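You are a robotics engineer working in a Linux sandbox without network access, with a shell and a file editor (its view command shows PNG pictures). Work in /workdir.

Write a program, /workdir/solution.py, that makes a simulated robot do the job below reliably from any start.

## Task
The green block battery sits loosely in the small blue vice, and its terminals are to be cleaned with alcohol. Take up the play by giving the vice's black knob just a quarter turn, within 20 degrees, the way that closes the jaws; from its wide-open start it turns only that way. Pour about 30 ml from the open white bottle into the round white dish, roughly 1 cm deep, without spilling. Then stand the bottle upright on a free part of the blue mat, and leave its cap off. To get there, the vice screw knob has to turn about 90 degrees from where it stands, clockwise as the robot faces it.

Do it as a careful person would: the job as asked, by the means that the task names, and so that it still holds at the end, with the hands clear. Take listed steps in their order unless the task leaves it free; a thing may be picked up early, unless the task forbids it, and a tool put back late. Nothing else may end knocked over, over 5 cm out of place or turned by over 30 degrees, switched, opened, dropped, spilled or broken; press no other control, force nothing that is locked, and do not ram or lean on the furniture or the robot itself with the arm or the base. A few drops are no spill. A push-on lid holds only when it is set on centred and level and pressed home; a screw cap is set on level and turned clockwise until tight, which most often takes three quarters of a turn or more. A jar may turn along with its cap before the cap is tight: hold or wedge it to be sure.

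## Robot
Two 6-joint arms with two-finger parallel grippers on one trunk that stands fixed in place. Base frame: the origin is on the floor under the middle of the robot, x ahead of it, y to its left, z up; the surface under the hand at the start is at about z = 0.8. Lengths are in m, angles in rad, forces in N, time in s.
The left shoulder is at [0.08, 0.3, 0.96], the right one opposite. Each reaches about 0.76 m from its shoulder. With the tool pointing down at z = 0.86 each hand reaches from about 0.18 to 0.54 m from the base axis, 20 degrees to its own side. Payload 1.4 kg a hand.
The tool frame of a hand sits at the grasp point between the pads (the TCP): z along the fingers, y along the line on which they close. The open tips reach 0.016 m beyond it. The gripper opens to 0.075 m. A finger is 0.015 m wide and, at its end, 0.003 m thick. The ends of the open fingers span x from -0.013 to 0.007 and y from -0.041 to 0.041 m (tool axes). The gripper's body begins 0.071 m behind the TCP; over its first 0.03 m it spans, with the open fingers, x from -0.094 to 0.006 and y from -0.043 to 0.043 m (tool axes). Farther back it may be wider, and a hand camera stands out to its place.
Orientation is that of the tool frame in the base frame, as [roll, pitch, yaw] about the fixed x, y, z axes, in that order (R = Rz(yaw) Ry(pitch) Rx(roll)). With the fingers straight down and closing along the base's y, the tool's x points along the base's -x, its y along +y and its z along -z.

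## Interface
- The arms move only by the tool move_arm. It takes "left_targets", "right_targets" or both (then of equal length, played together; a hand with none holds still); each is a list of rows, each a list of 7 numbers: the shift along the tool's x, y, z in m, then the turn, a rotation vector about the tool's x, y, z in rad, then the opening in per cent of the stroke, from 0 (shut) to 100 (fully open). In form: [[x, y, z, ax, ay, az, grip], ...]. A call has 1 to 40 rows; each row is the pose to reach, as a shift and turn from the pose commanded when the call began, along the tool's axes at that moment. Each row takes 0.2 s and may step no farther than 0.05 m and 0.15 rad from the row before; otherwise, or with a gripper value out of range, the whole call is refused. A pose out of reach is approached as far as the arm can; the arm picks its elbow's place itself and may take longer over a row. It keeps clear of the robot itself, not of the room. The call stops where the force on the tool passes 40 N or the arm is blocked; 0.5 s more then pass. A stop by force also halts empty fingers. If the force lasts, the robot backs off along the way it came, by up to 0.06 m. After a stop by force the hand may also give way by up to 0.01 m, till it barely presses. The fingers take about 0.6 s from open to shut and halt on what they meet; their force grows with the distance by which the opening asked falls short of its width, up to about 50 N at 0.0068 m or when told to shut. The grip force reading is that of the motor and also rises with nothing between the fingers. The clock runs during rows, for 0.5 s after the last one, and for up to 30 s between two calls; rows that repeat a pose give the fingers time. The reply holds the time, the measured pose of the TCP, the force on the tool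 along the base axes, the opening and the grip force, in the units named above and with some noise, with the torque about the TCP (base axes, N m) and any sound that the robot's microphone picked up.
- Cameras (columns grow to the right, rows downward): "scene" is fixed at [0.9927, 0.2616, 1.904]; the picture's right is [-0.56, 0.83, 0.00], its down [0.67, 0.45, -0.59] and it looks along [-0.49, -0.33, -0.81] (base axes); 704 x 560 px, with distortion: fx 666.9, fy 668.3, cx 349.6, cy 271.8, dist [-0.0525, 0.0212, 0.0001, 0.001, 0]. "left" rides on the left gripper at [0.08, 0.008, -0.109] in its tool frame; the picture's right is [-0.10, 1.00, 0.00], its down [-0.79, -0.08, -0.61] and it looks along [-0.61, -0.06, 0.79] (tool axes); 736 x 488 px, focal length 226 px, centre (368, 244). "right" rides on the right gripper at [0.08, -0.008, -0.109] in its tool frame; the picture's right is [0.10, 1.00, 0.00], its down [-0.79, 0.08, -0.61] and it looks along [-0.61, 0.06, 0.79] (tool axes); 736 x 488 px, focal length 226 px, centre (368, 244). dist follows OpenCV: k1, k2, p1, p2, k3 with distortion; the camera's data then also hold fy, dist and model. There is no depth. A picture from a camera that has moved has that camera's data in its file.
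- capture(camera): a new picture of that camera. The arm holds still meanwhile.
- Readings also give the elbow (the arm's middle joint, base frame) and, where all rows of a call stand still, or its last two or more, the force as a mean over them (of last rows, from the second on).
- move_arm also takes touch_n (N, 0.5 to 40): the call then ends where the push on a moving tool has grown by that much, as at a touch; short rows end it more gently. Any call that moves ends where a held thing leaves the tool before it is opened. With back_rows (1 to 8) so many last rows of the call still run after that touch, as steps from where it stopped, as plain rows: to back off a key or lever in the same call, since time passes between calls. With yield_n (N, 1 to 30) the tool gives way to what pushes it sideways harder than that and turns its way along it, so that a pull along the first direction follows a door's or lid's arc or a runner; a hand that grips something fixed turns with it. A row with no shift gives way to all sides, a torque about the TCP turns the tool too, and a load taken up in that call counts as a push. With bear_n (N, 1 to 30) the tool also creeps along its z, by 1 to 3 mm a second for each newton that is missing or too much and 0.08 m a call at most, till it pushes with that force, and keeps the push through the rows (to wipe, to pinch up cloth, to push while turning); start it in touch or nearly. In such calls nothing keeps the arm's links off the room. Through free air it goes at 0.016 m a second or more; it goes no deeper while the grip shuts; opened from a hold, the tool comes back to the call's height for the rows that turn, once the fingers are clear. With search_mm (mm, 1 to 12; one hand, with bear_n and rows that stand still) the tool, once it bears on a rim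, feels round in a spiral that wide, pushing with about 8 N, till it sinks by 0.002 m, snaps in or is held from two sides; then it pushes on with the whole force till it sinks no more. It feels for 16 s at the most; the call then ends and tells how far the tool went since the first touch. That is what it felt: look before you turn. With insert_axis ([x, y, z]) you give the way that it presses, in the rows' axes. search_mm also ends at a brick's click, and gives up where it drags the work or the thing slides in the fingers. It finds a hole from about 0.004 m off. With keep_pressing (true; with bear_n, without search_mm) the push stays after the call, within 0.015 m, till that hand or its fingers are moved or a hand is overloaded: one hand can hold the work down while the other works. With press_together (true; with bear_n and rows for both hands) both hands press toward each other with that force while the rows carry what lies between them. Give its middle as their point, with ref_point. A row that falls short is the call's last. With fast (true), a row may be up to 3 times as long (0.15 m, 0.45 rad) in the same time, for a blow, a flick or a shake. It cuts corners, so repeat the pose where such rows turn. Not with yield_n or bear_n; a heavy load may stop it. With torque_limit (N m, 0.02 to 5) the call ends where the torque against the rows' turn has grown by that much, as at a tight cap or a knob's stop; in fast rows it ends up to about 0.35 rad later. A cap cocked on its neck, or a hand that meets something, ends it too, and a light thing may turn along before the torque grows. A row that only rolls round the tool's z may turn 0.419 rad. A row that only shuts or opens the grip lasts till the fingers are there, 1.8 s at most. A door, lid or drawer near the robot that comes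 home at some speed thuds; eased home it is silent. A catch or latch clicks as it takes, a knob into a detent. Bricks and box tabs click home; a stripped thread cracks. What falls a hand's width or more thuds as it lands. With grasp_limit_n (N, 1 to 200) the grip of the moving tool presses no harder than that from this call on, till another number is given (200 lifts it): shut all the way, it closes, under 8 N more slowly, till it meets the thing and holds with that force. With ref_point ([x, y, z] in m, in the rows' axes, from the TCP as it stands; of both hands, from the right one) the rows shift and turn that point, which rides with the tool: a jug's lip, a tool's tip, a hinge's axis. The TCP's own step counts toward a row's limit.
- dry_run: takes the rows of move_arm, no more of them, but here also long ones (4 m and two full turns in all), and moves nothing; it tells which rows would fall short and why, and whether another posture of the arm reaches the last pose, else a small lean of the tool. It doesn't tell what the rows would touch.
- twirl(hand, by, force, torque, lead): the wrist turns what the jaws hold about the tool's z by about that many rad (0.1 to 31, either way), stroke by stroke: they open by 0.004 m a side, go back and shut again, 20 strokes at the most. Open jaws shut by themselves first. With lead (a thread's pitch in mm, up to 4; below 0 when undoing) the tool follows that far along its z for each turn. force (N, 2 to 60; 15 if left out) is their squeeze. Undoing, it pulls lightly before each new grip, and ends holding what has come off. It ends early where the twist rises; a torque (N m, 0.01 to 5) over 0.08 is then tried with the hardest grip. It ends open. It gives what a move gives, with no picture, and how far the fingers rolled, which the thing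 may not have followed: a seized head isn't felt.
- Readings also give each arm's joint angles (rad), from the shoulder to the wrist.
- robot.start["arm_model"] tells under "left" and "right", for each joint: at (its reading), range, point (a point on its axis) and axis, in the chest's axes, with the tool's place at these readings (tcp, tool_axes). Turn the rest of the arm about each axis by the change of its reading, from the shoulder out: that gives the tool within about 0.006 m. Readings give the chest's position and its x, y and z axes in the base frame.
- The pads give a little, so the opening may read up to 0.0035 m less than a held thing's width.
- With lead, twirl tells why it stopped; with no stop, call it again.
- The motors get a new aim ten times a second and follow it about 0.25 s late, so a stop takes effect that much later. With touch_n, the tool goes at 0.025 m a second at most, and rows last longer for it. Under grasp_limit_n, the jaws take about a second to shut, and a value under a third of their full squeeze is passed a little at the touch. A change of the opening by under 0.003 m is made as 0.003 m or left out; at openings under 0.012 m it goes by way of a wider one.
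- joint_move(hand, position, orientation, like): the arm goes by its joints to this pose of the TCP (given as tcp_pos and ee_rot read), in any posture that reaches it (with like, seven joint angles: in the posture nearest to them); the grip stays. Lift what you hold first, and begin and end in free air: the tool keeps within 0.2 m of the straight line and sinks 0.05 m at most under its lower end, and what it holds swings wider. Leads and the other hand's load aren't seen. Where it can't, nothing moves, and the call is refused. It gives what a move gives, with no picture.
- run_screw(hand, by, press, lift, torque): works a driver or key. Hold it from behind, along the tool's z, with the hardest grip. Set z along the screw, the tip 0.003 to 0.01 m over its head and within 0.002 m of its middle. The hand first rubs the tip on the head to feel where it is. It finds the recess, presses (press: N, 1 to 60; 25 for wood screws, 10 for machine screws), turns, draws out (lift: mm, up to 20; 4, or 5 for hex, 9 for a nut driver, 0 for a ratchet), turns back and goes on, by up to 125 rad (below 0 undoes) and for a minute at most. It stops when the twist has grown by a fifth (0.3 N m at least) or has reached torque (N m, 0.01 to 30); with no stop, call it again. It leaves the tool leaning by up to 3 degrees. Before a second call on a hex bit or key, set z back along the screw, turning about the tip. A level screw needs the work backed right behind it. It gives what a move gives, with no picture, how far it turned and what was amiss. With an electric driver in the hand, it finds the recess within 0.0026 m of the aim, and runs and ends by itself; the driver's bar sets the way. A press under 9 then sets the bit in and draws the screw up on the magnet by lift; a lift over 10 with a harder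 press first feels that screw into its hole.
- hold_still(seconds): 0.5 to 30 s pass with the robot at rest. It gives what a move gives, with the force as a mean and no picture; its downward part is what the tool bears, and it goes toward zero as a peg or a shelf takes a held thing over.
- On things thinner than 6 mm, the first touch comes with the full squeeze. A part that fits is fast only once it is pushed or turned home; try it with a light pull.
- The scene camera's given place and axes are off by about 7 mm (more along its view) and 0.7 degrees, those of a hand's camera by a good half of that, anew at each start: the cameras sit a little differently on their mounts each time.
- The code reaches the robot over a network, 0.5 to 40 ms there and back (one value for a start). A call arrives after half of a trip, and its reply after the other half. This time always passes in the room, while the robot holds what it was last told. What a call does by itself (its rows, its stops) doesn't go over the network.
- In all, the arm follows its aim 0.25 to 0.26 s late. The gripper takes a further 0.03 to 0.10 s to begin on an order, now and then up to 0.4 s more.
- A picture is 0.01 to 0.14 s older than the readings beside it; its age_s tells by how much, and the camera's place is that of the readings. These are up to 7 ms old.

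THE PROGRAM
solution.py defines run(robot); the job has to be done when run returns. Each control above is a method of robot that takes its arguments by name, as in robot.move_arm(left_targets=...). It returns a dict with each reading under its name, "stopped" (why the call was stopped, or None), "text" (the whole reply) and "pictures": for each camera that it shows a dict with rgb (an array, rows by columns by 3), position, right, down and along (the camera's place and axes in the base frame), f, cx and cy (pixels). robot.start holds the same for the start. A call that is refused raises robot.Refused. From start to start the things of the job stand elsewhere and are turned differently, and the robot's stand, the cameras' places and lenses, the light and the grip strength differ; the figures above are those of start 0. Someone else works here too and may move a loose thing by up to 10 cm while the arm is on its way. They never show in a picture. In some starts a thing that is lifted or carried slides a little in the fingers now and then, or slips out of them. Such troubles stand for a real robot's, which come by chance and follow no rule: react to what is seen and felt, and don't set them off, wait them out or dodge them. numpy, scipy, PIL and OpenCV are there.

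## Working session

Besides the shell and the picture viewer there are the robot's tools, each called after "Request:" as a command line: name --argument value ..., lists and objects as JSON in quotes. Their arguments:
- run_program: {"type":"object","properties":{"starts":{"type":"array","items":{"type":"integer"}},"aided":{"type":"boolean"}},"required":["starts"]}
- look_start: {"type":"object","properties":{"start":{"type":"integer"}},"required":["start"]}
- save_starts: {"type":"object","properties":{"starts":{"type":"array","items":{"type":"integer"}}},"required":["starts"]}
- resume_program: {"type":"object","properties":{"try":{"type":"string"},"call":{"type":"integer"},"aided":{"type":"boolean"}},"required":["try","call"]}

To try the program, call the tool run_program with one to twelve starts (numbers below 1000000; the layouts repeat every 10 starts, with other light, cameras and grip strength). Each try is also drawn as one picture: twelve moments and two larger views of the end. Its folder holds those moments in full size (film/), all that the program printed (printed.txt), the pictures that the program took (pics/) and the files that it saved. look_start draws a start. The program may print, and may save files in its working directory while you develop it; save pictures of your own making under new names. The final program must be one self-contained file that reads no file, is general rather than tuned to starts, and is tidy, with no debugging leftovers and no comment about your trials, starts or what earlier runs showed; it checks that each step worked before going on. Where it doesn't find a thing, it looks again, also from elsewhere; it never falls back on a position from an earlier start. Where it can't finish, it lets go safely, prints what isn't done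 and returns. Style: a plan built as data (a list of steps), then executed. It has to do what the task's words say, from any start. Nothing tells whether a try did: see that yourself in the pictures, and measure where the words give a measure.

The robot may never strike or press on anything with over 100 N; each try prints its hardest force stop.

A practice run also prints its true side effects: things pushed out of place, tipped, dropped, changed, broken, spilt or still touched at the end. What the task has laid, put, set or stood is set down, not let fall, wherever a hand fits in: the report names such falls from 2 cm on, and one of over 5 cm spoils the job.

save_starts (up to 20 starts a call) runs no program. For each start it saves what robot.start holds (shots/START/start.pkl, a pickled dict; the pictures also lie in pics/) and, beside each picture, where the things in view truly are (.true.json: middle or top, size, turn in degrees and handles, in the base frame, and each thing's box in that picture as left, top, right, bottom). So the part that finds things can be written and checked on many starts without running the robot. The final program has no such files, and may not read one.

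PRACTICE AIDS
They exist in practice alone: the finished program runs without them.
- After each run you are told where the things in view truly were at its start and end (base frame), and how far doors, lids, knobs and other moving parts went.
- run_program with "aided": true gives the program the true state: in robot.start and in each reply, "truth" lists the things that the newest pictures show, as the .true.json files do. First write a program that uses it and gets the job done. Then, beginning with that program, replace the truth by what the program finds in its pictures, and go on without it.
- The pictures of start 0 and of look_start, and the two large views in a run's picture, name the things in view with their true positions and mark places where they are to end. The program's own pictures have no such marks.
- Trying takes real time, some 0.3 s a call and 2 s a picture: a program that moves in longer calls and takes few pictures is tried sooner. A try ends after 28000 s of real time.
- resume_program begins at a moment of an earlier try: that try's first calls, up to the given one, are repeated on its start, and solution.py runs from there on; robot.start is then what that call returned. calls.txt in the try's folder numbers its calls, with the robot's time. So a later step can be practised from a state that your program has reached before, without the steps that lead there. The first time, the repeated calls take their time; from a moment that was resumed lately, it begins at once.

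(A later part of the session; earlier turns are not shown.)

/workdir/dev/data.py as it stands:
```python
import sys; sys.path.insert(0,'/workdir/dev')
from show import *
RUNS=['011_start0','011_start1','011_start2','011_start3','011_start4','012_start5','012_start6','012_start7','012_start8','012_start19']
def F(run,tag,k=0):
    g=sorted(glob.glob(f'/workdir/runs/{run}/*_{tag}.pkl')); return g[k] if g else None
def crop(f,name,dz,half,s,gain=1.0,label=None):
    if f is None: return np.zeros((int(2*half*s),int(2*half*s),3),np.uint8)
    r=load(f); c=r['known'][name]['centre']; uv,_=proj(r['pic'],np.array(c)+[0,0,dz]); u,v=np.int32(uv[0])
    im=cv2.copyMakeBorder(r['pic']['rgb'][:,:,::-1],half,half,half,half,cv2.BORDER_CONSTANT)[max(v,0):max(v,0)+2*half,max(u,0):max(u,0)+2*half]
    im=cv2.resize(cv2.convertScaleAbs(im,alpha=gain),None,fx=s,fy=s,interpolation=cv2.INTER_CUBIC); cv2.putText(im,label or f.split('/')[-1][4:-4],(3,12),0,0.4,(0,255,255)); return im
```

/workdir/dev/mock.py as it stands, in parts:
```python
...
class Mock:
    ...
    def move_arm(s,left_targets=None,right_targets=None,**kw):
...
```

```bash
cd /workdir; cat src/e_job.py
```

```text
# ---------------------------------------------------------------- keeping track of the things

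Thing = namedtuple("Thing", "shape scene_match hand_match posts")

THINGS = {
    "vice": Thing(VICE, 0.34, 0.45, [(0.031, 0.04, 0.045), (0.091, 0.055, 0.052)]),
    "bottle": Thing(BOTTLE, 0.33, 0.47, [(0, BOTTLE_RADIUS, BOTTLE_HEIGHT)]),
    "dish": Thing(DISH, 0.42, 0.52, [(0, DISH_RADIUS, DISH_HEIGHT)]),
}
HELD_MATCH = 0.25


class Bench:
    """Where the things stand.  What the hands measure also corrects the aim of the scene camera."""

    def __init__(self, robot):
        self.robot = robot
        self.scene = None
        self.glimpsed, self.measured, self.disproved, self.aim_errors = {}, {}, {}, {}

    def survey(self, names):
        """Look for the things with the scene camera.

        A place that a hand has just found empty doesn't count.  Where a thing has moved,
        what the hands measured of it is dropped.
        """
        self.scene = Picture(self.robot.capture(camera="scene")["pictures"]["scene"])
        for name in names:
            shape, empty = THINGS[name].shape, self.disproved.pop(name, None)
            place, quality = find_in_scene(self.scene, shape)
            if quality > THINGS[name].scene_match and (empty is None or spacing(place, empty) > 0.01):
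                if name not in self.glimpsed or spacing(place, self.glimpsed[name]) > 0.008:
                    self.forget(name)
                    self.aim_errors.pop(name, None)
                self.glimpsed[name] = place
                self.scene.blank(apply(place, np.vstack(shape.corners)))

    @property
    def aim_error(self):
        return np.median(list(self.aim_errors.values()) or [np.zeros(3)], axis=0)

    def knows(self, name):
        return name in self.measured or name in self.glimpsed

    def forget(self, name):
        self.measured.pop(name, None)
        self.glimpsed.pop(name, None)

    def place(self, name):
        """The thing's pose on the table."""
        if name in self.measured:
            frame = self.measured[name]
            return standing(frame[:3, 3], azimuth_of(frame[:3, 0]))
        frame, eye = self.glimpsed[name], self.scene.eye
        ray = turn(self.aim_error) @ (frame[:3, 3] - eye)
        return standing(eye + ray * (TABLE - eye[2]) / ray[2], azimuth_of(frame[:3, 0]))

    def measure(self, arm, name):
        """Sight the thing from where the hand is, further afield if in doubt; at its place a fainter match will do."""
        picture, thing, expected = arm.look(), THINGS[name], self.place(name)
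        sighting = find_from_hand(picture, thing.shape, expected, 0.025)
        if sighting.quality < thing.hand_match + 0.1:
            wider = find_from_hand(picture, thing.shape, expected, 0.15)
            sighting = max(sighting, wider, key=lambda found: found.quality)
        if sighting.quality < thing.hand_match * (0.65 if spacing(sighting.place, expected) < 0.025 else 1):
            self.disproved[name] = self.glimpsed.get(name)
            self.forget(name)
            raise Trouble(f"the {arm.side} hand does not see the {name}")
        self.measured[name] = sighting.place
        if name in self.glimpsed and spacing(self.glimpsed[name], sighting.place) < 0.065:
            rays = [unit(frame[:3, 3] - self.scene.eye) for frame in (self.glimpsed[name], self.place(name))]
            self.aim_errors[name] = np.cross(*rays)
        return sighting

    def confirm(self, arm, name, within=0.02):
        """Measure the thing, which has to be about where it was."""
        before = self.place(name)
        sighting = self.measure(arm, name)
        if spacing(before, sighting.place) > within:
            raise Trouble(f"the {name} is {100 * spacing(before, sighting.place):.0f} cm from where it was")
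        return sighting

    def top_view(self):
        aimed = copy.copy(self.scene)
        aimed.frame = nudged(aimed.frame, 0, self.aim_error)
        return TopView(aimed)

    def posts(self, but=None):
        """All that the hands have to keep clear of."""
        return np.vstack([self.top_view().posts] + [
            (*apply(self.place(name), X * along)[:2], radius, TABLE + height)
            for name, thing in THINGS.items() if name != but and self.knows(name)
            for along, radius, height in thing.posts])


# ---------------------------------------------------------------- the job

class Job:
    """The steps of the job, and how far it has got."""

    def __init__(self, robot):
        self.left, self.right = Arm(robot, "left"), Arm(robot, "right")
        self.bench = Bench(robot)
        self.surveyed = self.loose = self.stood = False
        self.turned = self.poured = 0.0
        self.hold = self.hold_seen = self.taken_from = None
        self.height_error = 0.0

    # ------------------------------------------------------------ looking about

    def survey(self):
        """Get the hands out of the way and find every thing that is still needed."""
        self.clear_hands()
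        self.bench.survey([name for name in THINGS if name != "bottle" or self.hold is None])
        needed = {"vice": not self.knob_is_turned(), "bottle": self.hold is None, "dish": not self.dish_is_filled()}
        for name in needed:
            if needed[name] and not self.bench.knows(name):
                self.seek(name)
        self.surveyed = True

    def seek(self, name):
        """Look for a thing with the free hands' cameras, from one place after another above the bench."""
        rounds = [(self.left, (0.25, 0.1, -0.05))] + [(self.right, (-0.05, -0.2))] * (self.hold is None)
        for arm, ys in rounds:
            for y in ys:
                middle = standing([0.45, y])
                arm.travel(lookout(arm, middle, arm.chain.bearing(middle[:3, 3])), near=0.01)
                sighting = find_from_hand(arm.look(), THINGS[name].shape, nudged(middle, 0.05 * X), 0.2)
                if sighting.quality > THINGS[name].hand_match + 0.05:
                    self.bench.measured[name] = sighting.place
                    return arm.park()
            arm.park()
        raise Trouble(f"the {name} is nowhere to be seen")

    def clear_hands(self):
        """Park the empty hands; a bottle in hand is drawn aside, or stood down if it is loose."""
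        if not self.bottle_is_gripped():
            self.hold = None
        self.left.withdraw(KNOB_OPENING)
        if self.hold is None:
            return self.right.withdraw(STROKE)
        self.review_hold()
        if self.loose:
            return self.stand_down()
        self.carry(standing([0.47, -0.34]) @ inverse(self.hold))

    # ------------------------------------------------------------ the knob

    def knob_is_turned(self):
        return self.turned > KNOB_TURN - deg(6)

    def turn_knob(self):
        """Turn the knob in strokes short enough for the fingers to stay off the table."""
        arm, bench = self.left, self.bench
        arm.opening = KNOB_OPENING
        arm.travel(knob_pose(bench.place("vice"), 0, 0.09))
        vice = bench.measure(arm, "vice").place
        while not self.knob_is_turned():
            self.stroke_knob(*choose_stroke(arm, vice, KNOB_TURN - self.turned, bench.posts(but="vice")))
        print(f"The knob is turned by {np.degrees(self.turned):.0f} degrees.")
        arm.park()

    def stroke_knob(self, first, last):
        """One stroke.  The readings' error changes with the lean, so the vice is sighted at both ends."""
        arm = self.left
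        end, begin = self.sight_knob(last), self.sight_knob(first)
        end = nudged(end, self.grip_knob(begin, first))
        before = arm.pose
        try:
            arm.ease(between(arm.goal, knob_pose(end, last), 0.01, 0.07))
        finally:
            stroke = gap(arm.pose, before)[1] @ end[:3, 0]
            self.turned += stroke
        if stroke < (last - first) / 3 or abs(arm.width - 2 * KNOB_RADIUS) > 0.005:
            raise Trouble("the knob does not follow")
        arm.relax()
        arm.grip(KNOB_OPENING)
        arm.move(knob_pose(end, last, 0.035), near=0.006)

    def sight_knob(self, roll):
        """The vice's place, measured from just above the knob at that lean."""
        self.left.move(knob_pose(self.bench.measured["vice"], roll, 0.035), near=0.004)
        return self.bench.confirm(self.left, "vice").place

    def grip_knob(self, vice, roll):
        """Grip the knob and nothing else, as the opening tells; returns how far the hand had to shift for it."""
        arm, shift = self.left, np.zeros(3)
        arm.move(knob_pose(vice, roll, 0.025), near=0.003)
        for _ in range(3):
            arm.move(nudged(knob_pose(vice, roll), shift), step=0.01, tries=3)
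            arm.grip(0, grasp_limit_n=20)
            excess = arm.width - 2 * KNOB_RADIUS
            if -0.002 < excess < 0.0008:
                return shift
            arm.grip(KNOB_OPENING)
            shift += np.sign(excess) * (0.001 * Z - 0.003 * vice[:3, 0])
        raise Trouble("the knob is not between the fingers")

    # ------------------------------------------------------------ holding the bottle

    def take_bottle(self):
        """Come down behind the bottle, sighting it at each halt, grip it and lift it."""
        arm, bench = self.right, self.bench
        arm.opening = STROKE
        heading = choose_grasp(arm, bench.place("bottle"), bench.posts(but="bottle"))
        arm.travel(lookout(arm, bench.place("bottle"), heading))
        bottle = bench.measure(arm, "bottle").place
        heading = choose_grasp(arm, bottle, bench.posts(but="bottle"))
        arm.move(lookout(arm, bottle, heading), near=0.01)
        for halt in [(0.075, 0.1, deg(36)), (0.07, 0.06), (0.067, 0.006), (0.04, 0.003)]:
            arm.move(grasp_pose(bottle, heading, *halt), near=0.003)
            bottle = bench.confirm(arm, "bottle").place
        arm.move(grasp_pose(bottle, heading), step=0.012)
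        hold = inverse(arm.pose) @ standing(bottle[:3, 3], heading, bottle[2, 3])
        hold[1, 3] = 0
        arm.grip(0, grasp_limit_n=30)
        self.hold_seen, quality = find_held(arm.look(), hold)
        if not self.bottle_is_gripped() or quality < HELD_MATCH:
            raise Trouble("the bottle is not between the fingers")
        self.hold, self.loose, self.height_error = hold, False, bottle[2, 3] - TABLE
        self.taken_from = bench.place("bottle")[:3, 3]
        bench.forget("bottle")
        for lift in (0.015, CARRY_HEIGHT):
            arm.move(grasp_pose(bottle, heading, 0, lift), step=0.008, near=0.005)
            self.check_hold()

    def bottle_is_gripped(self):
        return abs(self.right.width - 2 * BOTTLE_RADIUS) < 0.007

    def review_hold(self):
        """Allow for a slide of the bottle in the fingers.  It is loose if it has slid far or cannot be made out."""
        seen, quality = find_held(self.right.look(), self.hold_seen)
        change = inverse(self.hold_seen) @ seen
        mouth_shift = norm(apply(change, Z * BOTTLE_HEIGHT) - Z * BOTTLE_HEIGHT)
        if quality > HELD_MATCH and (mouth_shift > 0.0035 or norm(turn_vector(change[:3, :3])) > deg(2.2)):
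            self.hold, self.hold_seen = self.hold @ change, seen
            print(f"The bottle has slid in the fingers by {1000 * mouth_shift:.0f} mm at its mouth.")
        if quality < HELD_MATCH or norm(inverse(self.hold)[:3, 3] - Z * GRASP_HEIGHT) > 0.022:
            self.loose = True

    def check_hold(self):
        """Make sure that the bottle is still held and has not come loose; tells whether it has slid."""
        if not self.bottle_is_gripped():
            raise Trouble("the bottle has left the fingers")
        hold, was_loose = self.hold, self.loose
        self.review_hold()
        if self.loose and not was_loose:
            raise Trouble("the bottle has come loose in the fingers")
        return self.hold is not hold

    def carry(self, tool):
        """Take the upright bottle to above that tool pose, no higher than the things on the way demand."""
        arm, hold, posts = self.right, self.hold, self.bench.posts()
        for lift in np.arange(CARRY_HEIGHT, 0.12, 0.01):
            start, end = (nudged(at, Z * (TABLE + lift - (at @ hold)[2, 3])) for at in (righted(arm.goal, hold), tool))
            path = [arm.chain.drawn_in(start)]
            path += between(path[0], end, 0.015, 0.08)
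            if min(room(loaded_balls(step, hold), posts) for step in path) > 0.008:
                break
        for first in range(0, len(path), 7):
            arm.follow([nudged(step, Z * self.height_error) for step in path[first:first + 7]], 0.015, rows=4)
            self.check_hold()

    def set_down(self, tool):
        """Lower the bottle until the arm lags by far more than friction explains, let go and back away."""
        arm = self.right
        tool = nudged(tool, Z * self.height_error)
        arm.move(nudged(tool, Z * 0.03), step=0.01, near=0.005)
        for height in np.arange(0.025, -0.056, -0.005):
            before = arm.pose[2, 3]
            arm.ease([nudged(tool, Z * height)])
            push = arm.pose[2, 3] - arm.goal[2, 3]
            if push > 0.027 and before - arm.pose[2, 3] < 0.0015:
                break
        arm.ease([nudged(arm.goal, Z * (push - 0.007))])
        if abs(arm.pose[2, 3] - tool[2, 3]) > 0.022:
            raise Trouble("the bottle does not come to rest where it should")
        self.hold = None
        arm.grip(STROKE)
        arm.move(nudged(tool, 0.03 * Z - 0.07 * level(azimuth_of(tool[:3, 2]))), near=0.01, step=0.012)
        arm.park()

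    # ------------------------------------------------------------ pouring

    def dish_is_filled(self):
        return self.poured > POUR_ML - 4

    def pour(self):
        """Tip the bottle over the dish while the left hand's camera watches the level."""
        bench = self.bench
        way, view = choose_pour(self.right, self.left, bench.place("dish"), self.hold, bench.posts(but="dish"))
        self.carry(way.tool(0, self.hold))
        self.left.opening = 0
        self.left.travel(view)
        apparent = bench.confirm(self.left, "dish", within=0.025).apparent
        way.centre = self.dish_by_right_hand()
        try:
            self.aim(way, apparent)
            tilt = DRY_TILT
            for _ in range(4):
                tilt = self.trickle(way, apparent, tilt) - deg(4)
                self.poured = np.median([self.settled_volume(apparent) for _ in range(3)])
                if self.dish_is_filled():
                    break
        finally:
            if self.bottle_is_gripped():
                self.tip(way, 0)
        if not self.dish_is_filled():
            raise Trouble(f"only {self.poured:.0f} ml have come out")
        print(f"The dish holds about {self.poured:.0f} ml.")
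        self.left.park()

    def dish_by_right_hand(self):
        """The dish's middle in the right arm's readings: as its own camera sees it, else as the left one did."""
        dish = self.bench.place("dish")
        sighting = find_from_hand(self.right.look(), DISH, dish, 0.025)
        if sighting.quality > 0.45 and spacing(sighting.place, dish) < 0.025:
            return sighting.place[:3, 3]
        return dish[:3, 3] + Z * self.height_error

    def tip(self, way, tilt):
        """Go along the way of pouring from the present tilt to that one."""
        now = np.arccos(np.clip((self.right.goal @ self.hold)[2, 2], -1, 1))
        tilts = np.linspace(now, tilt, int(abs(tilt - now) / deg(5.5)) + 2)[1:]
        self.right.follow([way.tool(step, self.hold) for step in tilts], swing=0.12, rows=4)

    def aim(self, way, apparent):
        """Tip the bottle half way, and shift the way by what the watching camera sees the mouth to be off."""
        to_picture = apparent @ inverse(pose(np.eye(3), way.centre))
        for tilt in (AIM_TILT / 2, AIM_TILT):
            read_dish(self.left.look(), apparent)
            self.tip(way, tilt)
            self.check_hold()
        self.right.settle()
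        error, quality = find_mouth(self.left.look(), to_picture @ self.right.pose @ self.hold)
        if quality > 0.3 and norm(error) < 0.03:
            way.centre -= error

    def trickle(self, way, apparent, tilt):
        """Tip on from that tilt in small steps, and back as the dish fills; returns the last tilt."""
        arm = self.right
        self.tip(way, tilt)
        volumes, least_tint, flowing_since = [], np.inf, None
        for _ in range(90):
            volume, tint = read_dish(self.left.look(), apparent)
            volumes.append(volume)
            least_tint = min(least_tint, tint)
            if flowing_since is None and (volume > volumes[0] + 2.5 or tint > least_tint + 0.017):
                flowing_since = tilt
            readable = [value for value in volumes[-3:] if value > 0]
            gain = np.clip(np.diff(readable).mean(), 0, 8) if len(readable) > 1 else 3.0
            far_enough = tilt > min(LAST_TILT, (flowing_since or tilt) + deg(8))
            if volume + gain / 3 > POUR_ML or far_enough or self.check_hold():
                break
            if flowing_since is None:
                tilt += np.interp(tilt, deg([62, 76]), deg([1.8, 0.5 if volume else 0.8]))
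            elif volume + 3 * gain < POUR_ML + 2:
                tilt += deg(0.5)
            arm.correct(0.5)
            arm.ease([way.tool(tilt, self.hold)])
        self.tip(way, min(DRY_TILT, tilt - deg(12)))
        return tilt

    def settled_volume(self, apparent):
        self.right.ease([self.right.goal])
        return read_dish(self.left.look(), apparent)[0]

    # ------------------------------------------------------------ putting the bottle away

    def stand_bottle(self):
        """Stand the bottle on bare mat, and see from the scene camera that it is there."""
        self.bench.survey([])
        mat = self.bench.top_view()
        self.put_down(mat.spots())
        self.survey()
        if mat.clearance_at(self.bench.place("bottle")) < BOTTLE_RADIUS - 0.005:
            raise Trouble("the bottle is not wholly on bare mat")
        self.stood = True
        print("The bottle stands on the mat.")

    def put_down(self, spots):
        """Set the bottle on the best of the spots, else where it was taken; a slide calls for a new pose."""
        spots, posts = spots + [(self.taken_from, BOTTLE_RADIUS + 0.0001)], self.bench.posts()
        for _ in range(3):
            hold = self.hold
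            tool = choose_stand(self.right, spots, hold, posts)
            self.carry(tool)
            if self.hold is hold:
                break
        self.set_down(tool)

    def stand_down(self):
        """Stand a loose bottle just beneath where it hangs; if that place isn't free, where it was taken."""
        arm = self.right
        foot = standing((arm.pose @ self.hold)[:3, 3])
        if room(placed(foot, BOTTLE_BALLS), self.bench.posts()) < 0:
            return self.put_down([])
        tool = righted(arm.pose, self.hold)
        shift = gap(foot, tool @ self.hold)[0] + Z * (self.height_error - 0.002)
        arm.move(nudged(tool, shift), near=0.004, tries=2, step=0.008, swing=0.04)
        self.hold = None
        arm.withdraw(STROKE)

    def let_go(self):
        """Leave things safe: the hands parked, and a bottle still in hand set down."""
        self.clear_hands()
        if self.hold is not None:
            self.put_down(self.bench.top_view().spots())


# ---------------------------------------------------------------- the plan

Step = namedtuple("Step", "name action is_done tries")

PLAN = [
    Step("find the things", Job.survey, lambda job: job.surveyed or job.stood, 4),
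    Step("turn the knob", Job.turn_knob, Job.knob_is_turned, 4),
    Step("take the bottle", Job.take_bottle, lambda job: job.hold is not None or job.stood, 6),
    Step("pour into the dish", Job.pour, Job.dish_is_filled, 4),
    Step("stand the bottle on the mat", Job.stand_bottle, lambda job: job.stood, 3),
]


def attempt(robot, name, action, job):
    """Carry out the action and tell whether it worked; after a mishap the bench has to be surveyed anew."""
    try:
        action(job)
    except (Trouble, robot.Refused) as trouble:
        print(f"Could not {name}: {trouble}.")
        job.surveyed = False
        return False
    return True


def run(robot):
    """Carry out the first step that isn't done, until all are done or one has used up its tries."""
    job, failures = Job(robot), Counter()
    while to_do := [step for step in PLAN if not step.is_done(job)]:
        step = to_do[0]
        if failures[step] == step.tries:
            attempt(robot, "let go safely", Job.let_go, job)
            print("Not done: " + "; ".join(step.name for step in to_do) + ".")
            return
        if not attempt(robot, step.name, step.action, job):
            failures[step] += 1
    print("The job is done.")
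```

```bash
cd /workdir; cat dev/t_var.py; cat dev/t_cache.py; cat dev/lib.py; ls -la /tmp/*.pkl; ls runs | tail -30
```

```text
import pickle,numpy as np,warnings
from scipy.stats import trim_mean
from scipy.ndimage import gaussian_filter1d as G
warnings.simplefilter('ignore')
out=pickle.load(open('/tmp/walls3.pkl','rb')); H=np.arange(-0.004,0.03,0.00025); ML=(H-0.0039)*3217
K=np.repeat([-0.1,0,0.1],[10,1,10])
def prof(w,tight):
    shown=(np.abs(w[...,0]-np.nanmedian(w[...,0]))<0.7).all(0)
    if tight: shown&=(np.abs(w[...,0]-np.nanmedian(w[...,0],axis=1,keepdims=True))<0.4).all(0)
    return trim_mean(w[:,shown],0.15,axis=1)
def A(w,top=0.0265,tight=False,mix=0,ridge=0,green=0):
    p=prof(w,tight); st=np.convolve(p[:,1]+green*p[:,2]+mix*p[:,0],K,'same')
    if ridge: st=st+ridge*np.abs(G(p[:,0],1.5)-G(p[:,0],5))
    st[(H<0.0065)|(H>top)]=0; return 1000*st.max(),ML[st.argmax()]
V={'now':{},'top':dict(top=.019),'tight':dict(top=.019,tight=True),'green':dict(top=.019,green=1),'ridge':dict(top=.019,ridge=.5),'ridge1':dict(top=.019,ridge=1)}
if __name__=='__main__':
  for run,(rows,W) in out.items():
    t=rows[:,2]; ends=[i for i in range(1,len(t)) if t[i]<t[i-1]-8 and rows[i,0]>20]; e=ends[0]; first=[i for i in range(e) if rows[i,0]>0]
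    dry=[i for i in range(e) if t[i]<t[e-1]-9 and (not first or i<first[0]-2)]; line=run[4:].replace('start','').ljust(7)
    for n,o in V.items():
        d=max(A(W[i],**o)[0] for i in dry); wet=[A(W[i],**o) for i in range(e-3,e)]; ok=all(8<x[1]<rows[e,0]+8 for x in wet)
        line+=f' | {d:2.0f} {min(x[0] for x in wet):2.0f}'+(' ' if ok else 'X')
    print(line)
  print(list(V))
import sys; sys.path.insert(0,'/workdir/dev')
from lib import *
import re,glob,warnings
warnings.simplefilter('ignore')
out=pickle.load(open('/tmp/walls3.pkl','rb')) if os.path.exists('/tmp/walls3.pkl') else {}
for f in sorted(glob.glob('runs/*/log.txt')):
    run=f.split('/')[1]; txt=open(f).read()
    if run in out or run[:3] in ('022','023','024'): continue
    rows=np.array(re.findall(r'read_dish ml (\S+) tint (\S+) tilt (\S+)',txt),float); n=len(rows)
    if not n: continue
    m=re.findall(r'find_from_hand dish r=[\d.]+ \[([^\]]+)\]',txt)[0]
    ids=sorted(int(p.split('/')[-1].split('_')[0]) for p in glob.glob(f'runs/{run}/pics/*_left.png'))[-n-2:]
    d0,T0=saved(run,0,'left'); mo=mount_error(d0,T0,0.075)
    P=lambda i:(lambda d,T:hand_picture(d,T,0,mo))(*saved(run,i,'left'))
    dish=find_from_hand(P(ids[0]),DISH,standing([float(v) for v in m.split()]),0.025).apparent
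    heights=np.arange(-0.004,DISH_HEIGHT,0.00025); W=[]
    for i in ids[4:]:
        p=P(i); away=azimuth_of(-apply(inverse(dish),p.eye)); arc=DISH_BORE*np.array([level(away+a) for a in deg(np.arange(-60,61,1.5))])
        W.append(p.sample(p.project(apply(dish,arc+Z*heights[:,None,None]))))
    out[run]=(rows[2:],np.array(W))
pickle.dump(out,open('/tmp/walls3.pkl','wb')); print(len(out))
import sys; sys.path.insert(0,'/workdir/dev')
from data import *
import time,json
np.set_printoptions(precision=4,suppress=True,linewidth=200)
import os
for _f in ('a_head','b_arm','c_see','d_plan','e_job'): exec(open(f'/workdir/src/{_f}.py').read())
def show_fit(data,picture,shape,frame,s=3,half=100,gain=1.0,text=''):
    pts,pix,nor,st=traced(picture,shape,frame)
    im=cv2.resize(cv2.convertScaleAbs(data['rgb'][:,:,::-1],alpha=gain),None,fx=s,fy=s,interpolation=cv2.INTER_CUBIC)
    m=cv2.resize(np.uint8(np.isnan(picture.planes[:,:,0])),None,fx=s,fy=s,interpolation=cv2.INTER_NEAREST)>0
    im[m]=im[m]*0.7+np.array([0,0,40])
    for p,k in zip(pix,st):
        cv2.circle(im,tuple(np.int32(((p+.5)*s-.5)*8)),8,(0,0,255) if np.linalg.norm(k)>0.1 else (0,255,255),-1,cv2.LINE_AA,3)
    u,v=np.int32((pix.min(0)+pix.max(0))/2*s); h=int(half*s); u=int(np.clip(u,0,im.shape[1])); v=int(np.clip(v,0,im.shape[0]))
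    im=cv2.copyMakeBorder(im,h,h,h,h,cv2.BORDER_CONSTANT)[v:v+2*h,u:u+2*h].copy(); cv2.putText(im,text,(3,14),0,0.45,(0,255,255)); return im
_m={}
def mount(run,side):
    if (run,side) not in _m:
        st=pickle.load(open(f'/workdir/runs/{run}/start.pickle','rb'))
        T=pose(Rotation.from_euler('xyz',st[side+'_ee_rot']).as_matrix(),st[side+'_tcp_pos'])
        _m[run,side]=mount_error(st['pictures'][side],T,st[side+'_grip_width'])
    return _m[run,side]
def hp(run,tag,k=0):
    r=load(F(run,tag,k)); side=tag.split('_')[-1]
    return r,hand_picture(r['pic'],r[side],r[side[0]+'w'],mount(run,side))

def hand_picture(data,tool,opening,mount):
    picture=Picture(data,tool); picture.frame[:3,3]+=tool[:3,:3]@mount
    for body in hand_bodies(opening): picture.blank(apply(tool,body))
    return picture

_cit={}
def cam_in_tool(side):
    if side not in _cit:
        st=pickle.load(open('/workdir/runs/011_start0/start.pickle','rb')); d=st['pictures'][side]
        T=pose(Rotation.from_euler('xyz',st[side+'_ee_rot']).as_matrix(),st[side+'_tcp_pos'])
        _cit[side]=inverse(T)@pose(Rotation.from_matrix(np.column_stack([d['right'],d['down'],d['along']])).as_matrix(),d['position'])
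    return _cit[side]
def saved(run,n,side):
    d=json.load(open(f'/workdir/runs/{run}/pics/{n:03d}_{side}.json')); d['rgb']=cv2.imread(f'/workdir/runs/{run}/pics/{n:03d}_{side}.png')[:,:,::-1].copy()
    if side=='scene': return d,None
    C=pose(Rotation.from_matrix(np.column_stack([d['right'],d['down'],d['along']])).as_matrix(),d['position'])
    return d,C@inverse(cam_in_tool(side))
def saved_hand(run,n,side,opening):
    d0,T0=saved(run,0,side); m=mount_error(d0,T0,0.075)
    d,T=saved(run,n,side); return d,hand_picture(d,T,opening,m),m
-rw-r--r-- 1 agent agent      7828 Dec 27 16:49 /tmp/matcache.pkl
-rw-r--r-- 1 agent agent  30943598 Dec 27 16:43 /tmp/walls.pkl
-rw-r--r-- 1 agent agent  35707653 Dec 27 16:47 /tmp/walls2.pkl
-rw-r--r-- 1 agent agent 105246107 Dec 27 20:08 /tmp/walls3.pkl
017_start17
017_start3
018_start22
018_start23
018_start24
018_start25
019_start24
020_start17
020_start24
021_start26
021_start27
021_start28
021_start29
021_start30
021_start34
022_start0
022_start5
023_start0
023_start8
024_start9
025_start131
025_start2042
025_start35353
025_start464
025_start57575
029_start131
029_start2042
029_start900312
029_start900509
030_start900312
```

```bash
cd /workdir; cat runs/029_start900312/log.txt | tail -70; cat runs/029_start900312/printed.txt
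```

```text
 171.6   down goal -12.3 pose [ 8.3  1.5 12.4] [ 1.4 -3.4 -0.6] F [-4.6, -1.5, 4.8] herr 7.7 [([0.661, -0.033, 0.869], 2)]
 172.4   down goal -17.3 pose [ 9.8  3.  12.4] [ 1.8 -4.2 -0.6] F [-1.1, 0.6, 5.4] herr 7.7 [([0.663, -0.032, 0.869], 2)]
 173.1   down goal 5.4 pose [ 9.6  2.6 15. ] [ 1.8 -4.2 -0.5] F [2.3, 1.5, -1.5] herr 7.7 [([0.663, -0.032, 0.869], 2)]
 188.0 find_in_scene vice [0.4162 0.1662] yaw 1 q 0.39 5.07s
 188.0 find_in_scene bottle [ 0.6388 -0.0643] yaw 0 q 0.48 1.66s
 188.0 find_in_scene dish [0.3837 0.0491] yaw 0 q 0.63 1.60s
 188.0 choose_grasp 24 0.14s
 206.4 find_from_hand bottle r=0.025 [ 0.6618 -0.0304  0.8103] yaw 0 q 0.67 0.23s
 206.4 choose_grasp 24 0.14s
 209.4 find_from_hand bottle r=0.025 [ 0.6602 -0.0319  0.8111] yaw 0 q 0.58 0.23s
 210.6 find_from_hand bottle r=0.025 [ 0.6616 -0.0315  0.8139] yaw 0 q 0.68 0.21s
 212.7 find_from_hand bottle r=0.025 [ 0.6624 -0.0319  0.8128] yaw 0 q 0.69 0.22s
 213.9 find_from_hand bottle r=0.025 [ 0.6619 -0.0324  0.8133] yaw 0 q 0.68 0.22s
 217.6 find_held q 0.42 mouth [-5.6 -0.   0.2] rot [ 0.4 -4.3 -0. ] w 0.0483 0.04s
 220.8 find_held q 0.44 mouth [-2.  -0.5  1.1] rot [ 0.4 -1.4  0. ] w 0.0483 0.04s
 222.2 find_held q 0.46 mouth [-0.1 -0.5 -0.1] rot [0.5 0.1 0. ] w 0.0483 0.04s
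 222.2 choose_stand [ 0.6375 -0.055   0.802 ] head 23 1.08s
 224.8 find_held q 0.47 mouth [-0.5 -0.5  0.3] rot [ 0.3 -0.2  0. ] w 0.0483 0.04s
 225.8   down goal 43.3 pose [ 1.1  0.6 56.9] [ 0.4 -1.  -0.2] F [2.6, 1.1, -1.2] herr 13.3 [([0.638, -0.056, 0.913], 1)]
 226.6   down goal 43.3 pose [ 0.8  0.3 53.4] [ 0.5 -1.1 -0.2] F [-0.4, 0.9, 1.2] herr 13.3 [([0.638, -0.056, 0.91], 1)]
 227.3   down goal 43.3 pose [ 0.2 -0.7 40.8] [ 0.  -0.1 -0.2] F [-1.6, -0.5, 0.8] herr 13.3 [([0.637, -0.057, 0.898], 0)]
 228.0   down goal 38.3 pose [-0.4 -0.6 37. ] [-0.1  0.2 -0.2] F [0.0, 0.3, 0.9] herr 13.3 [([0.637, -0.058, 0.894], 0)]
 228.8   down goal 33.3 pose [-0.1 -1.  31.9] [-0.1  0.3 -0.1] F [-0.2, 0.2, 1.6] herr 13.3 [([0.637, -0.058, 0.889], 0)]
 229.5   down goal 28.3 pose [ 0.1 -0.7 25.9] [-0.1  0.3 -0.1] F [0.3, 0.5, 0.7] herr 13.3 [([0.637, -0.058, 0.883], 0)]
 230.3   down goal 23.3 pose [ 0.1 -1.  22. ] [-0.1  0.3 -0.1] F [-0.2, 1.2, 0.8] herr 13.3 [([0.637, -0.058, 0.879], 0)]
 231.0   down goal 18.3 pose [ 0.2 -1.  17.1] [-0.1  0.3 -0.1] F [-0.5, -0.1, 1.2] herr 13.3 [([0.637, -0.058, 0.874], 0)]
 231.7   down goal 13.3 pose [ 0.3 -0.7 11.5] [-0.1  0.3 -0.1] F [-0.5, 1.5, 1.4] herr 13.3 [([0.637, -0.058, 0.869], 0)]
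 232.5   down goal 8.3 pose [ 1.8 -0.2 11.3] [ 0.1 -0.2 -0.2] F [-0.8, -0.5, 2.0] herr 13.3 [([0.639, -0.057, 0.869], 0)]
 233.2   down goal 3.3 pose [ 3.2  0.4 11.2] [ 0.4 -0.8 -0.2] F [0.4, -0.4, 3.2] herr 13.3 [([0.64, -0.056, 0.868], 0)]
 234.0   down goal -1.7 pose [ 5.4  1.1 11.1] [ 0.7 -1.6 -0.2] F [-1.3, 0.5, 3.0] herr 13.3 [([0.642, -0.055, 0.869], 0)]
 234.7   down goal -6.7 pose [ 7.   1.9 11. ] [ 1.  -2.3 -0.2] F [-0.9, 0.1, 3.1] herr 13.3 [([0.644, -0.055, 0.869], 0)]
 235.4   down goal -11.7 pose [ 7.9  2.3 10.9] [ 1.2 -2.8 -0.2] F [-4.3, -2.4, 5.0] herr 13.3 [([0.646, -0.054, 0.869], 1)]
 236.2   down goal -16.7 pose [10.1  3.5 11.5] [ 1.6 -3.7 -0. ] F [-2.2, -1.2, 4.5] herr 13.3 [([0.648, -0.053, 0.869], 3)]
 236.9   down goal 4.5 pose [10.2  3.2 13.2] [ 1.6 -3.6 -0.1] F [2.6, 1.0, -2.4] herr 13.3 [([0.648, -0.053, 0.869], 3)]
 251.2 find_in_scene vice [0.4165 0.166 ] yaw 1 q 0.39 4.83s
 251.2 find_in_scene bottle [ 0.6228 -0.0832] yaw 0 q 0.45 1.65s
 251.2 find_in_scene dish [0.3837 0.0492] yaw 0 q 0.64 1.66s
 251.2 choose_grasp 23 0.13s
 267.5 find_from_hand bottle r=0.025 [ 0.6465 -0.0494  0.8082] yaw 0 q 0.65 0.22s
 267.5 choose_grasp 23 0.15s
 270.7 find_from_hand bottle r=0.025 [ 0.6436 -0.0498  0.8113] yaw 0 q 0.63 0.21s
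 271.9 find_from_hand bottle r=0.025 [ 0.6442 -0.0487  0.8137] yaw 0 q 0.69 0.20s
 274.0 find_from_hand bottle r=0.025 [ 0.6445 -0.0484  0.8125] yaw 0 q 0.70 0.19s
 275.2 find_from_hand bottle r=0.025 [ 0.6439 -0.0489  0.8131] yaw 0 q 0.68 0.20s
 279.1 find_held q 0.48 mouth [-5.8  0.5  0.9] rot [-0.1 -4.8 -0. ] w 0.0483 0.04s
 281.5 find_held q 0.49 mouth [-2.   0.3  0.4] rot [ 0.  -1.2 -0. ] w 0.0483 0.04s
 282.9 find_held q 0.49 mouth [-0.6 -0.7  0. ] rot [ 0.4 -0.3  0. ] w 0.0483 0.04s
 282.9 choose_stand [ 0.63  -0.115  0.802] head 18 2.83s
 288.2 find_held q 0.52 mouth [ 0.4 -0.3 -0. ] rot [0.  0.6 0.1] w 0.0483 0.04s
 289.2   down goal 43.1 pose [ 1.7 -0.  57.4] [ 0.6 -1.4 -0.2] F [2.0, 0.2, 0.8] herr 13.1 [([0.632, -0.115, 0.914], 2)]
 289.9   down goal 43.1 pose [ 0.7  0.2 49.8] [ 0.4 -0.6 -0. ] F [-1.2, -0.1, 1.3] herr 13.1 [([0.631, -0.116, 0.907], 1)]
 290.7   down goal 43.1 pose [-0.5  0.4 40.8] [ 0.1  0.  -0. ] F [-0.4, -0.9, 1.0] herr 13.1 [([0.63, -0.116, 0.898], 1)]
 291.4   down goal 38.1 pose [-1.   0.6 35.5] [-0.   0.2 -0. ] F [0.2, 0.0, 1.2] herr 13.1 [([0.629, -0.116, 0.894], 1)]
 292.2   down goal 33.1 pose [-1.5 -0.4 29.4] [-0.   0.3 -0. ] F [-1.2, -1.3, 0.6] herr 13.1 [([0.629, -0.116, 0.887], 0)]
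 292.9   down goal 28.1 pose [-1.  -0.7 25.2] [ 0.   0.3 -0.1] F [3.7, 1.2, -0.2] herr 13.1 [([0.629, -0.116, 0.883], 0)]
 293.6   down goal 23.1 pose [-1.2  0.4 20.9] [-0.   0.2 -0. ] F [-1.2, 0.1, 2.7] herr 13.1 [([0.629, -0.116, 0.879], 1)]
 294.4   down goal 18.1 pose [-1.  -0.5 15.4] [-0.   0.2 -0. ] F [-0.8, 0.1, 3.3] herr 13.1 [([0.629, -0.116, 0.873], 1)]
 295.1   down goal 13.1 pose [-0.9 -0.2 10.7] [-0.   0.2 -0. ] F [-0.5, 0.7, 1.3] herr 13.1 [([0.629, -0.116, 0.869], 1)]
 295.9   down goal 8.1 pose [ 0.8  0.6 10.5] [ 0.2 -0.4  0. ] F [-0.4, 0.4, 2.0] herr 13.1 [([0.631, -0.116, 0.869], 1)]
 296.6   down goal 3.1 pose [ 2.2  1.5 10. ] [ 0.4 -0.9 -0. ] F [-0.1, -0.9, 3.6] herr 13.1 [([0.633, -0.115, 0.869], 0)]
 297.4   down goal -1.9 pose [ 4.3  2.1 10.1] [ 0.6 -1.8 -0. ] F [-1.1, -0.3, 2.7] herr 13.1 [([0.635, -0.114, 0.868], 0)]
 298.1   down goal -6.9 pose [5.6 2.2 9.7] [ 0.8 -2.4 -0.1] F [-3.7, -1.1, 4.3] herr 13.1 [([0.637, -0.114, 0.869], 0)]
 298.8   down goal -11.9 pose [7.1 2.4 9.5] [ 1.  -3.1  0.1] F [-8.2, -1.9, 5.9] herr 13.1 [([0.638, -0.114, 0.869], 0)]
 299.6   down goal -16.9 pose [9.1 2.7 9.6] [ 1.2 -3.8 -0.1] F [-3.0, -0.6, 6.5] herr 13.1 [([0.64, -0.113, 0.869], 1)]
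 300.3   down goal -21.9 pose [11.1  3.2 10.2] [ 1.5 -4.6 -0.1] F [-1.1, 0.2, 5.8] herr 13.1 [([0.643, -0.112, 0.869], 3)]
 301.1   down goal 3.2 pose [10.1  3.4 11.9] [ 1.3 -4.  -0. ] F [1.8, 1.5, -2.9] herr 13.1 [([0.642, -0.112, 0.869], 2)]
 304.1   down goal 37.4 pose [-57.4 -18.   31.4] [-0.3  0.7 -0. ] F [6.6, 2.5, -1.2] herr 13.1 [([0.639, -0.113, 0.868], 0)]
 312.9 find_in_scene vice [0.4166 0.166 ] yaw 1 q 0.39 5.58s
 312.9 find_in_scene bottle [ 0.6171 -0.1406] yaw 0 q 0.45 1.89s
 312.9 find_in_scene dish [0.3835 0.0492] yaw 0 q 0.63 1.83s
The knob is turned by 90 degrees.
The dish holds about 28 ml.
Could not stand the bottle on the mat: the right arm was stopped: out of reach.
Could not stand the bottle on the mat: the right arm was stopped: out of reach.
The bottle stands on the mat.
The job is done.
```

```bash
cd /workdir; ls runs/029_start900312; grep -n "reach" runs/029_start900312/calls.txt | head; awk '$0~/17[0-9]\.[0-9]/' runs/029_start900312/calls.txt | cut -c1-400 | head -20; grep -n choose_stand runs/*/log.txt | cut -c1-140
```

```text
calls.txt
film
film.png
log.txt
pics
printed.txt
solution.py
211 170.2 s move_arm
212 170.2 s capture
213 170.9 s move_arm
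214 170.9 s capture
215 171.6 s move_arm
216 171.7 s capture
217 172.4 s move_arm
218 172.4 s capture
219 173.1 s move_arm
220 173.1 s capture
221 174.9 s move_arm
222 176.0 s move_arm
223 177.5 s move_arm
224 178.2 s move_arm
225 179.8 s move_arm
runs/013_start20/log.txt:91: 168.0 choose_stand [ 0.66   -0.0775  0.802 ] head -9 0.05s
runs/013_start21/log.txt:128: 203.1 choose_stand [0.6525 0.0275 0.802 ] head 29 0.01s
runs/013_start21/log.txt:132: 209.1 choose_stand [0.6525 0.0275 0.802 ] head 29 0.01s
runs/018_start22/log.txt:113: 170.5 choose_stand [ 0.6525 -0.025   0.802 ] head 25 0.01s
runs/018_start22/log.txt:116: 175.7 choose_stand [ 0.6525 -0.025   0.802 ] head 24 0.01s
runs/018_start23/log.txt:93: 162.5 choose_stand [0.6075 0.0275 0.802 ] head 30 0.01s
runs/018_start24/log.txt:115: 178.8 choose_stand [0.6975 0.02   0.802 ] head 27 1.50s
runs/018_start24/log.txt:125: 202.1 choose_stand [0.6975 0.02   0.802 ] head 27 2.71s
runs/018_start25/log.txt:90: 156.2 choose_stand [ 0.6525 -0.025   0.802 ] head 25 0.01s
runs/019_start24/log.txt:112: 173.5 choose_stand [0.6975 0.0275 0.802 ] head 28 0.92s
runs/019_start24/log.txt:115: 179.8 choose_stand [0.69  0.02  0.802] head 27 1.63s
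runs/020_start17/log.txt:88: 163.0 choose_stand [0.6975 0.02   0.802 ] head 27 1.35s
runs/020_start24/log.txt:118: 174.0 choose_stand [0.6975 0.02   0.802 ] head 27 1.83s
runs/020_start24/log.txt:121: 181.0 choose_stand [0.6975 0.0125 0.802 ] head 26 2.44s
runs/020_start24/log.txt:129: 199.7 choose_stand [ 0.69   -0.0025  0.802 ] head 25 6.00s
runs/021_start26/log.txt:118: 170.8 choose_stand [ 0.6525 -0.0325  0.802 ] head 24 0.01s
runs/021_start27/log.txt:95: 161.1 choose_stand [ 0.69   -0.0025  0.802 ] head 25 3.21s
runs/021_start28/log.txt:128: 174.9 choose_stand [0.6525 0.02   0.802 ] head 28 0.01s
runs/021_start29/log.txt:149: 190.9 choose_stand [ 0.6525 -0.01    0.802 ] head 26 0.03s
runs/021_start30/log.txt:92: 154.7 choose_stand [ 0.6525 -0.085   0.802 ] head -10 0.08s
runs/021_start34/log.txt:105: 169.2 choose_stand [ 0.69   -0.0025  0.802 ] head 25 3.26s
runs/022_start0/log.txt:194: 305.6 choose_stand [ 0.6525 -0.0775  0.802 ] head -10 0.06s
runs/022_start5/log.txt:165: 287.2 choose_stand [ 0.6525 -0.0175  0.802 ] head 26 0.01s
runs/022_start5/log.txt:168: 292.3 choose_stand [ 0.6525 -0.025   0.802 ] head 25 0.49s
runs/023_start0/log.txt:93: 201.4 choose_stand [ 0.394  -0.1794  0.8   ] head 49 0.03s
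runs/023_start0/log.txt:128: 270.1 choose_stand [ 0.645  -0.0775  0.802 ] head -9 0.08s
runs/023_start8/log.txt:107: 196.7 choose_stand [ 0.3951 -0.1153  0.8   ] head 59 0.04s
runs/023_start8/log.txt:141: 266.1 choose_stand [0.6525 0.02   0.802 ] head 28 0.01s
runs/024_start9/log.txt:276: 464.9 choose_stand [ 0.63  -0.1    0.802] head 17 18.71s
runs/029_start131/log.txt:85: 155.2 choose_stand [0.645 0.02  0.802] head 29 0.01s
runs/029_start2042/log.txt:94: 172.2 choose_stand [ 0.6525 -0.025   0.802 ] head 25 0.01s
runs/029_start2042/log.txt:98: 178.4 choose_stand [ 0.6525 -0.025   0.802 ] head 25 0.01s
runs/029_start900312/log.txt:79: 156.2 choose_stand [ 0.6525 -0.0325  0.802 ] head 24 0.01s
runs/029_start900312/log.txt:110: 222.2 choose_stand [ 0.6375 -0.055   0.802 ] head 23 1.08s
runs/029_start900312/log.txt:141: 282.9 choose_stand [ 0.63  -0.115  0.802] head 18 2.83s
runs/029_start900509/log.txt:150: 239.9 choose_stand [ 0.6375 -0.4675  0.802 ] head -17 0.72s
runs/029_start900509/log.txt:156: 252.4 choose_stand [ 0.6375 -0.4675  0.802 ] head -17 0.69s
runs/030_start900312/log.txt:85: 155.9 choose_stand [ 0.645  -0.0325  0.802 ] head 24 0.01s
runs/030_start900312/log.txt:88: 161.7 choose_stand [ 0.645  -0.0325  0.802 ] head 24 0.01s
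```

```bash
cd /workdir; grep -rh "out of reach" runs/*/printed.txt runs/*/log.txt runs/*/*.txt 2>/dev/null | sort | uniq -c | sort -rn | cut -c1-700 | head -20; sed -n 76,104p runs/029_start900312/log.txt | cut -c1-200
```

```text
     10 Could not find the things: the right arm was stopped: out of reach.
      6 Could not stand the bottle on the mat: the right arm was stopped: out of reach.
      4     raise Trouble(f"the {self.side} arm was stopped: {stopped or 'out of reach'}")
      2 {'stopped': None, 'time_s': 49.1, 'left hand out of reach, approached as far as the arm can': 'row 3 (row 3: joint 4 at its end (1 is at the shoulder); short by 0.015 m and 0.0 rad)', "left joints allow a turn about the tool's z of": [2.094, -2.094], 'chest position': [-0.0001, -0.0, 0.96], 'chest axes': [[1.0, 0.0, 0.0], [0.0, 1.0, 0.0], [0.0, 0.0, 1.0]], 'pictures': {}}
      2 left hand out of reach, approached as far as the arm can: row 3 (row 3: joint 4 at its end (1 is at the shoulder); short by 0.015 m and 0.0 rad)
      2 <run_path>.Trouble: the right arm was stopped: out of reach
 141.3 read_dish ml 27.7 tint 52 tilt 64.1 0.01s
 142.1 read_dish ml 27.7 tint 52 tilt 64.1 0.01s
 142.9 read_dish ml 27.7 tint 51 tilt 64.1 0.01s
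 156.2 choose_stand [ 0.6525 -0.0325  0.802 ] head 24 0.01s
 158.7 find_held q 0.50 mouth [ 0.4  0.4 -0.1] rot [-0.   0.2  0.1] w 0.0486 0.04s
 161.2 find_held q 0.49 mouth [-0.3  0.1  0.3] rot [ 0.  -0.1 -0. ] w 0.0486 0.04s
 162.5 find_held q 0.43 mouth [ 0.1 -0.2  0.2] rot [0.2 0.2 0. ] w 0.0486 0.04s
 163.5   down goal 37.7 pose [ 1.9  0.6 43.2] [0.2 0.2 0.2] F [-3.6, -2.0, 1.3] herr 7.7 [([0.654, -0.033, 0.899], 2)]
 164.2   down goal 37.7 pose [-0.5 -2.1 34.2] [-0.1  0.1 -0.5] F [0.8, 0.2, 0.3] herr 7.7 [([0.651, -0.037, 0.889], 3)]
 165.0   down goal 32.7 pose [ 0.2 -1.7 31.5] [-0.  -0.1 -0.6] F [-5.6, -1.8, 2.0] herr 7.7 [([0.652, -0.037, 0.887], 3)]
 165.7   down goal 27.7 pose [ 0.1 -1.4 26.4] [-0.  -0.1 -0.6] F [1.3, 0.4, 1.0] herr 7.7 [([0.652, -0.037, 0.882], 3)]
 166.4   down goal 22.7 pose [ 0.1 -1.2 21.8] [-0.  -0.1 -0.6] F [0.2, 0.5, 0.3] herr 7.7 [([0.652, -0.036, 0.877], 2)]
 167.2   down goal 17.7 pose [-0.5 -1.3 16.3] [-0.  -0.1 -0.6] F [-0.6, -0.4, 0.4] herr 7.7 [([0.652, -0.037, 0.872], 3)]
 167.9   down goal 12.7 pose [ 0.3 -0.7 13.7] [ 0.1 -0.4 -0.5] F [0.7, -0.4, 1.8] herr 7.7 [([0.653, -0.036, 0.869], 2)]
 168.7   down goal 7.7 pose [ 1.6 -0.9 13.5] [ 0.3 -0.9 -0.6] F [1.7, 0.0, 1.0] herr 7.7 [([0.654, -0.036, 0.869], 2)]
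 169.4   down goal 2.7 pose [ 3.1 -0.  13. ] [ 0.6 -1.5 -0.5] F [-5.8, -1.4, 4.4] herr 7.7 [([0.656, -0.035, 0.869], 2)]
 170.2   down goal -2.3 pose [ 4.9  0.1 13. ] [ 0.9 -2.1 -0.5] F [0.5, 0.7, 3.9] herr 7.7 [([0.657, -0.034, 0.869], 2)]
 170.9   down goal -7.3 pose [ 6.1  1.1 13. ] [ 1.1 -2.6 -0.5] F [0.3, -0.4, 4.0] herr 7.7 [([0.659, -0.034, 0.869], 2)]
 171.6   down goal -12.3 pose [ 8.3  1.5 12.4] [ 1.4 -3.4 -0.6] F [-4.6, -1.5, 4.8] herr 7.7 [([0.661, -0.033, 0.869], 2)]
 172.4   down goal -17.3 pose [ 9.8  3.  12.4] [ 1.8 -4.2 -0.6] F [-1.1, 0.6, 5.4] herr 7.7 [([0.663, -0.032, 0.869], 2)]
 173.1   down goal 5.4 pose [ 9.6  2.6 15. ] [ 1.8 -4.2 -0.5] F [2.3, 1.5, -1.5] herr 7.7 [([0.663, -0.032, 0.869], 2)]
 188.0 find_in_scene vice [0.4162 0.1662] yaw 1 q 0.39 5.07s
 188.0 find_in_scene bottle [ 0.6388 -0.0643] yaw 0 q 0.48 1.66s
 188.0 find_in_scene dish [0.3837 0.0491] yaw 0 q 0.63 1.60s
 188.0 choose_grasp 24 0.14s
 206.4 find_from_hand bottle r=0.025 [ 0.6618 -0.0304  0.8103] yaw 0 q 0.67 0.23s
 206.4 choose_grasp 24 0.14s
 209.4 find_from_hand bottle r=0.025 [ 0.6602 -0.0319  0.8111] yaw 0 q 0.58 0.23s
 210.6 find_from_hand bottle r=0.025 [ 0.6616 -0.0315  0.8139] yaw 0 q 0.68 0.21s
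```

```bash
cd /workdir; cat > solution.py <<'E'
def run(robot):
    print({k:v for k,v in robot.start.items() if k not in ('pictures','arm_model','truth')})
    r=robot.move_arm(right_targets=[[0,0,0,0,0,0,100]]*3)
    print(r['text'])
E
```

```text
(no output)
```

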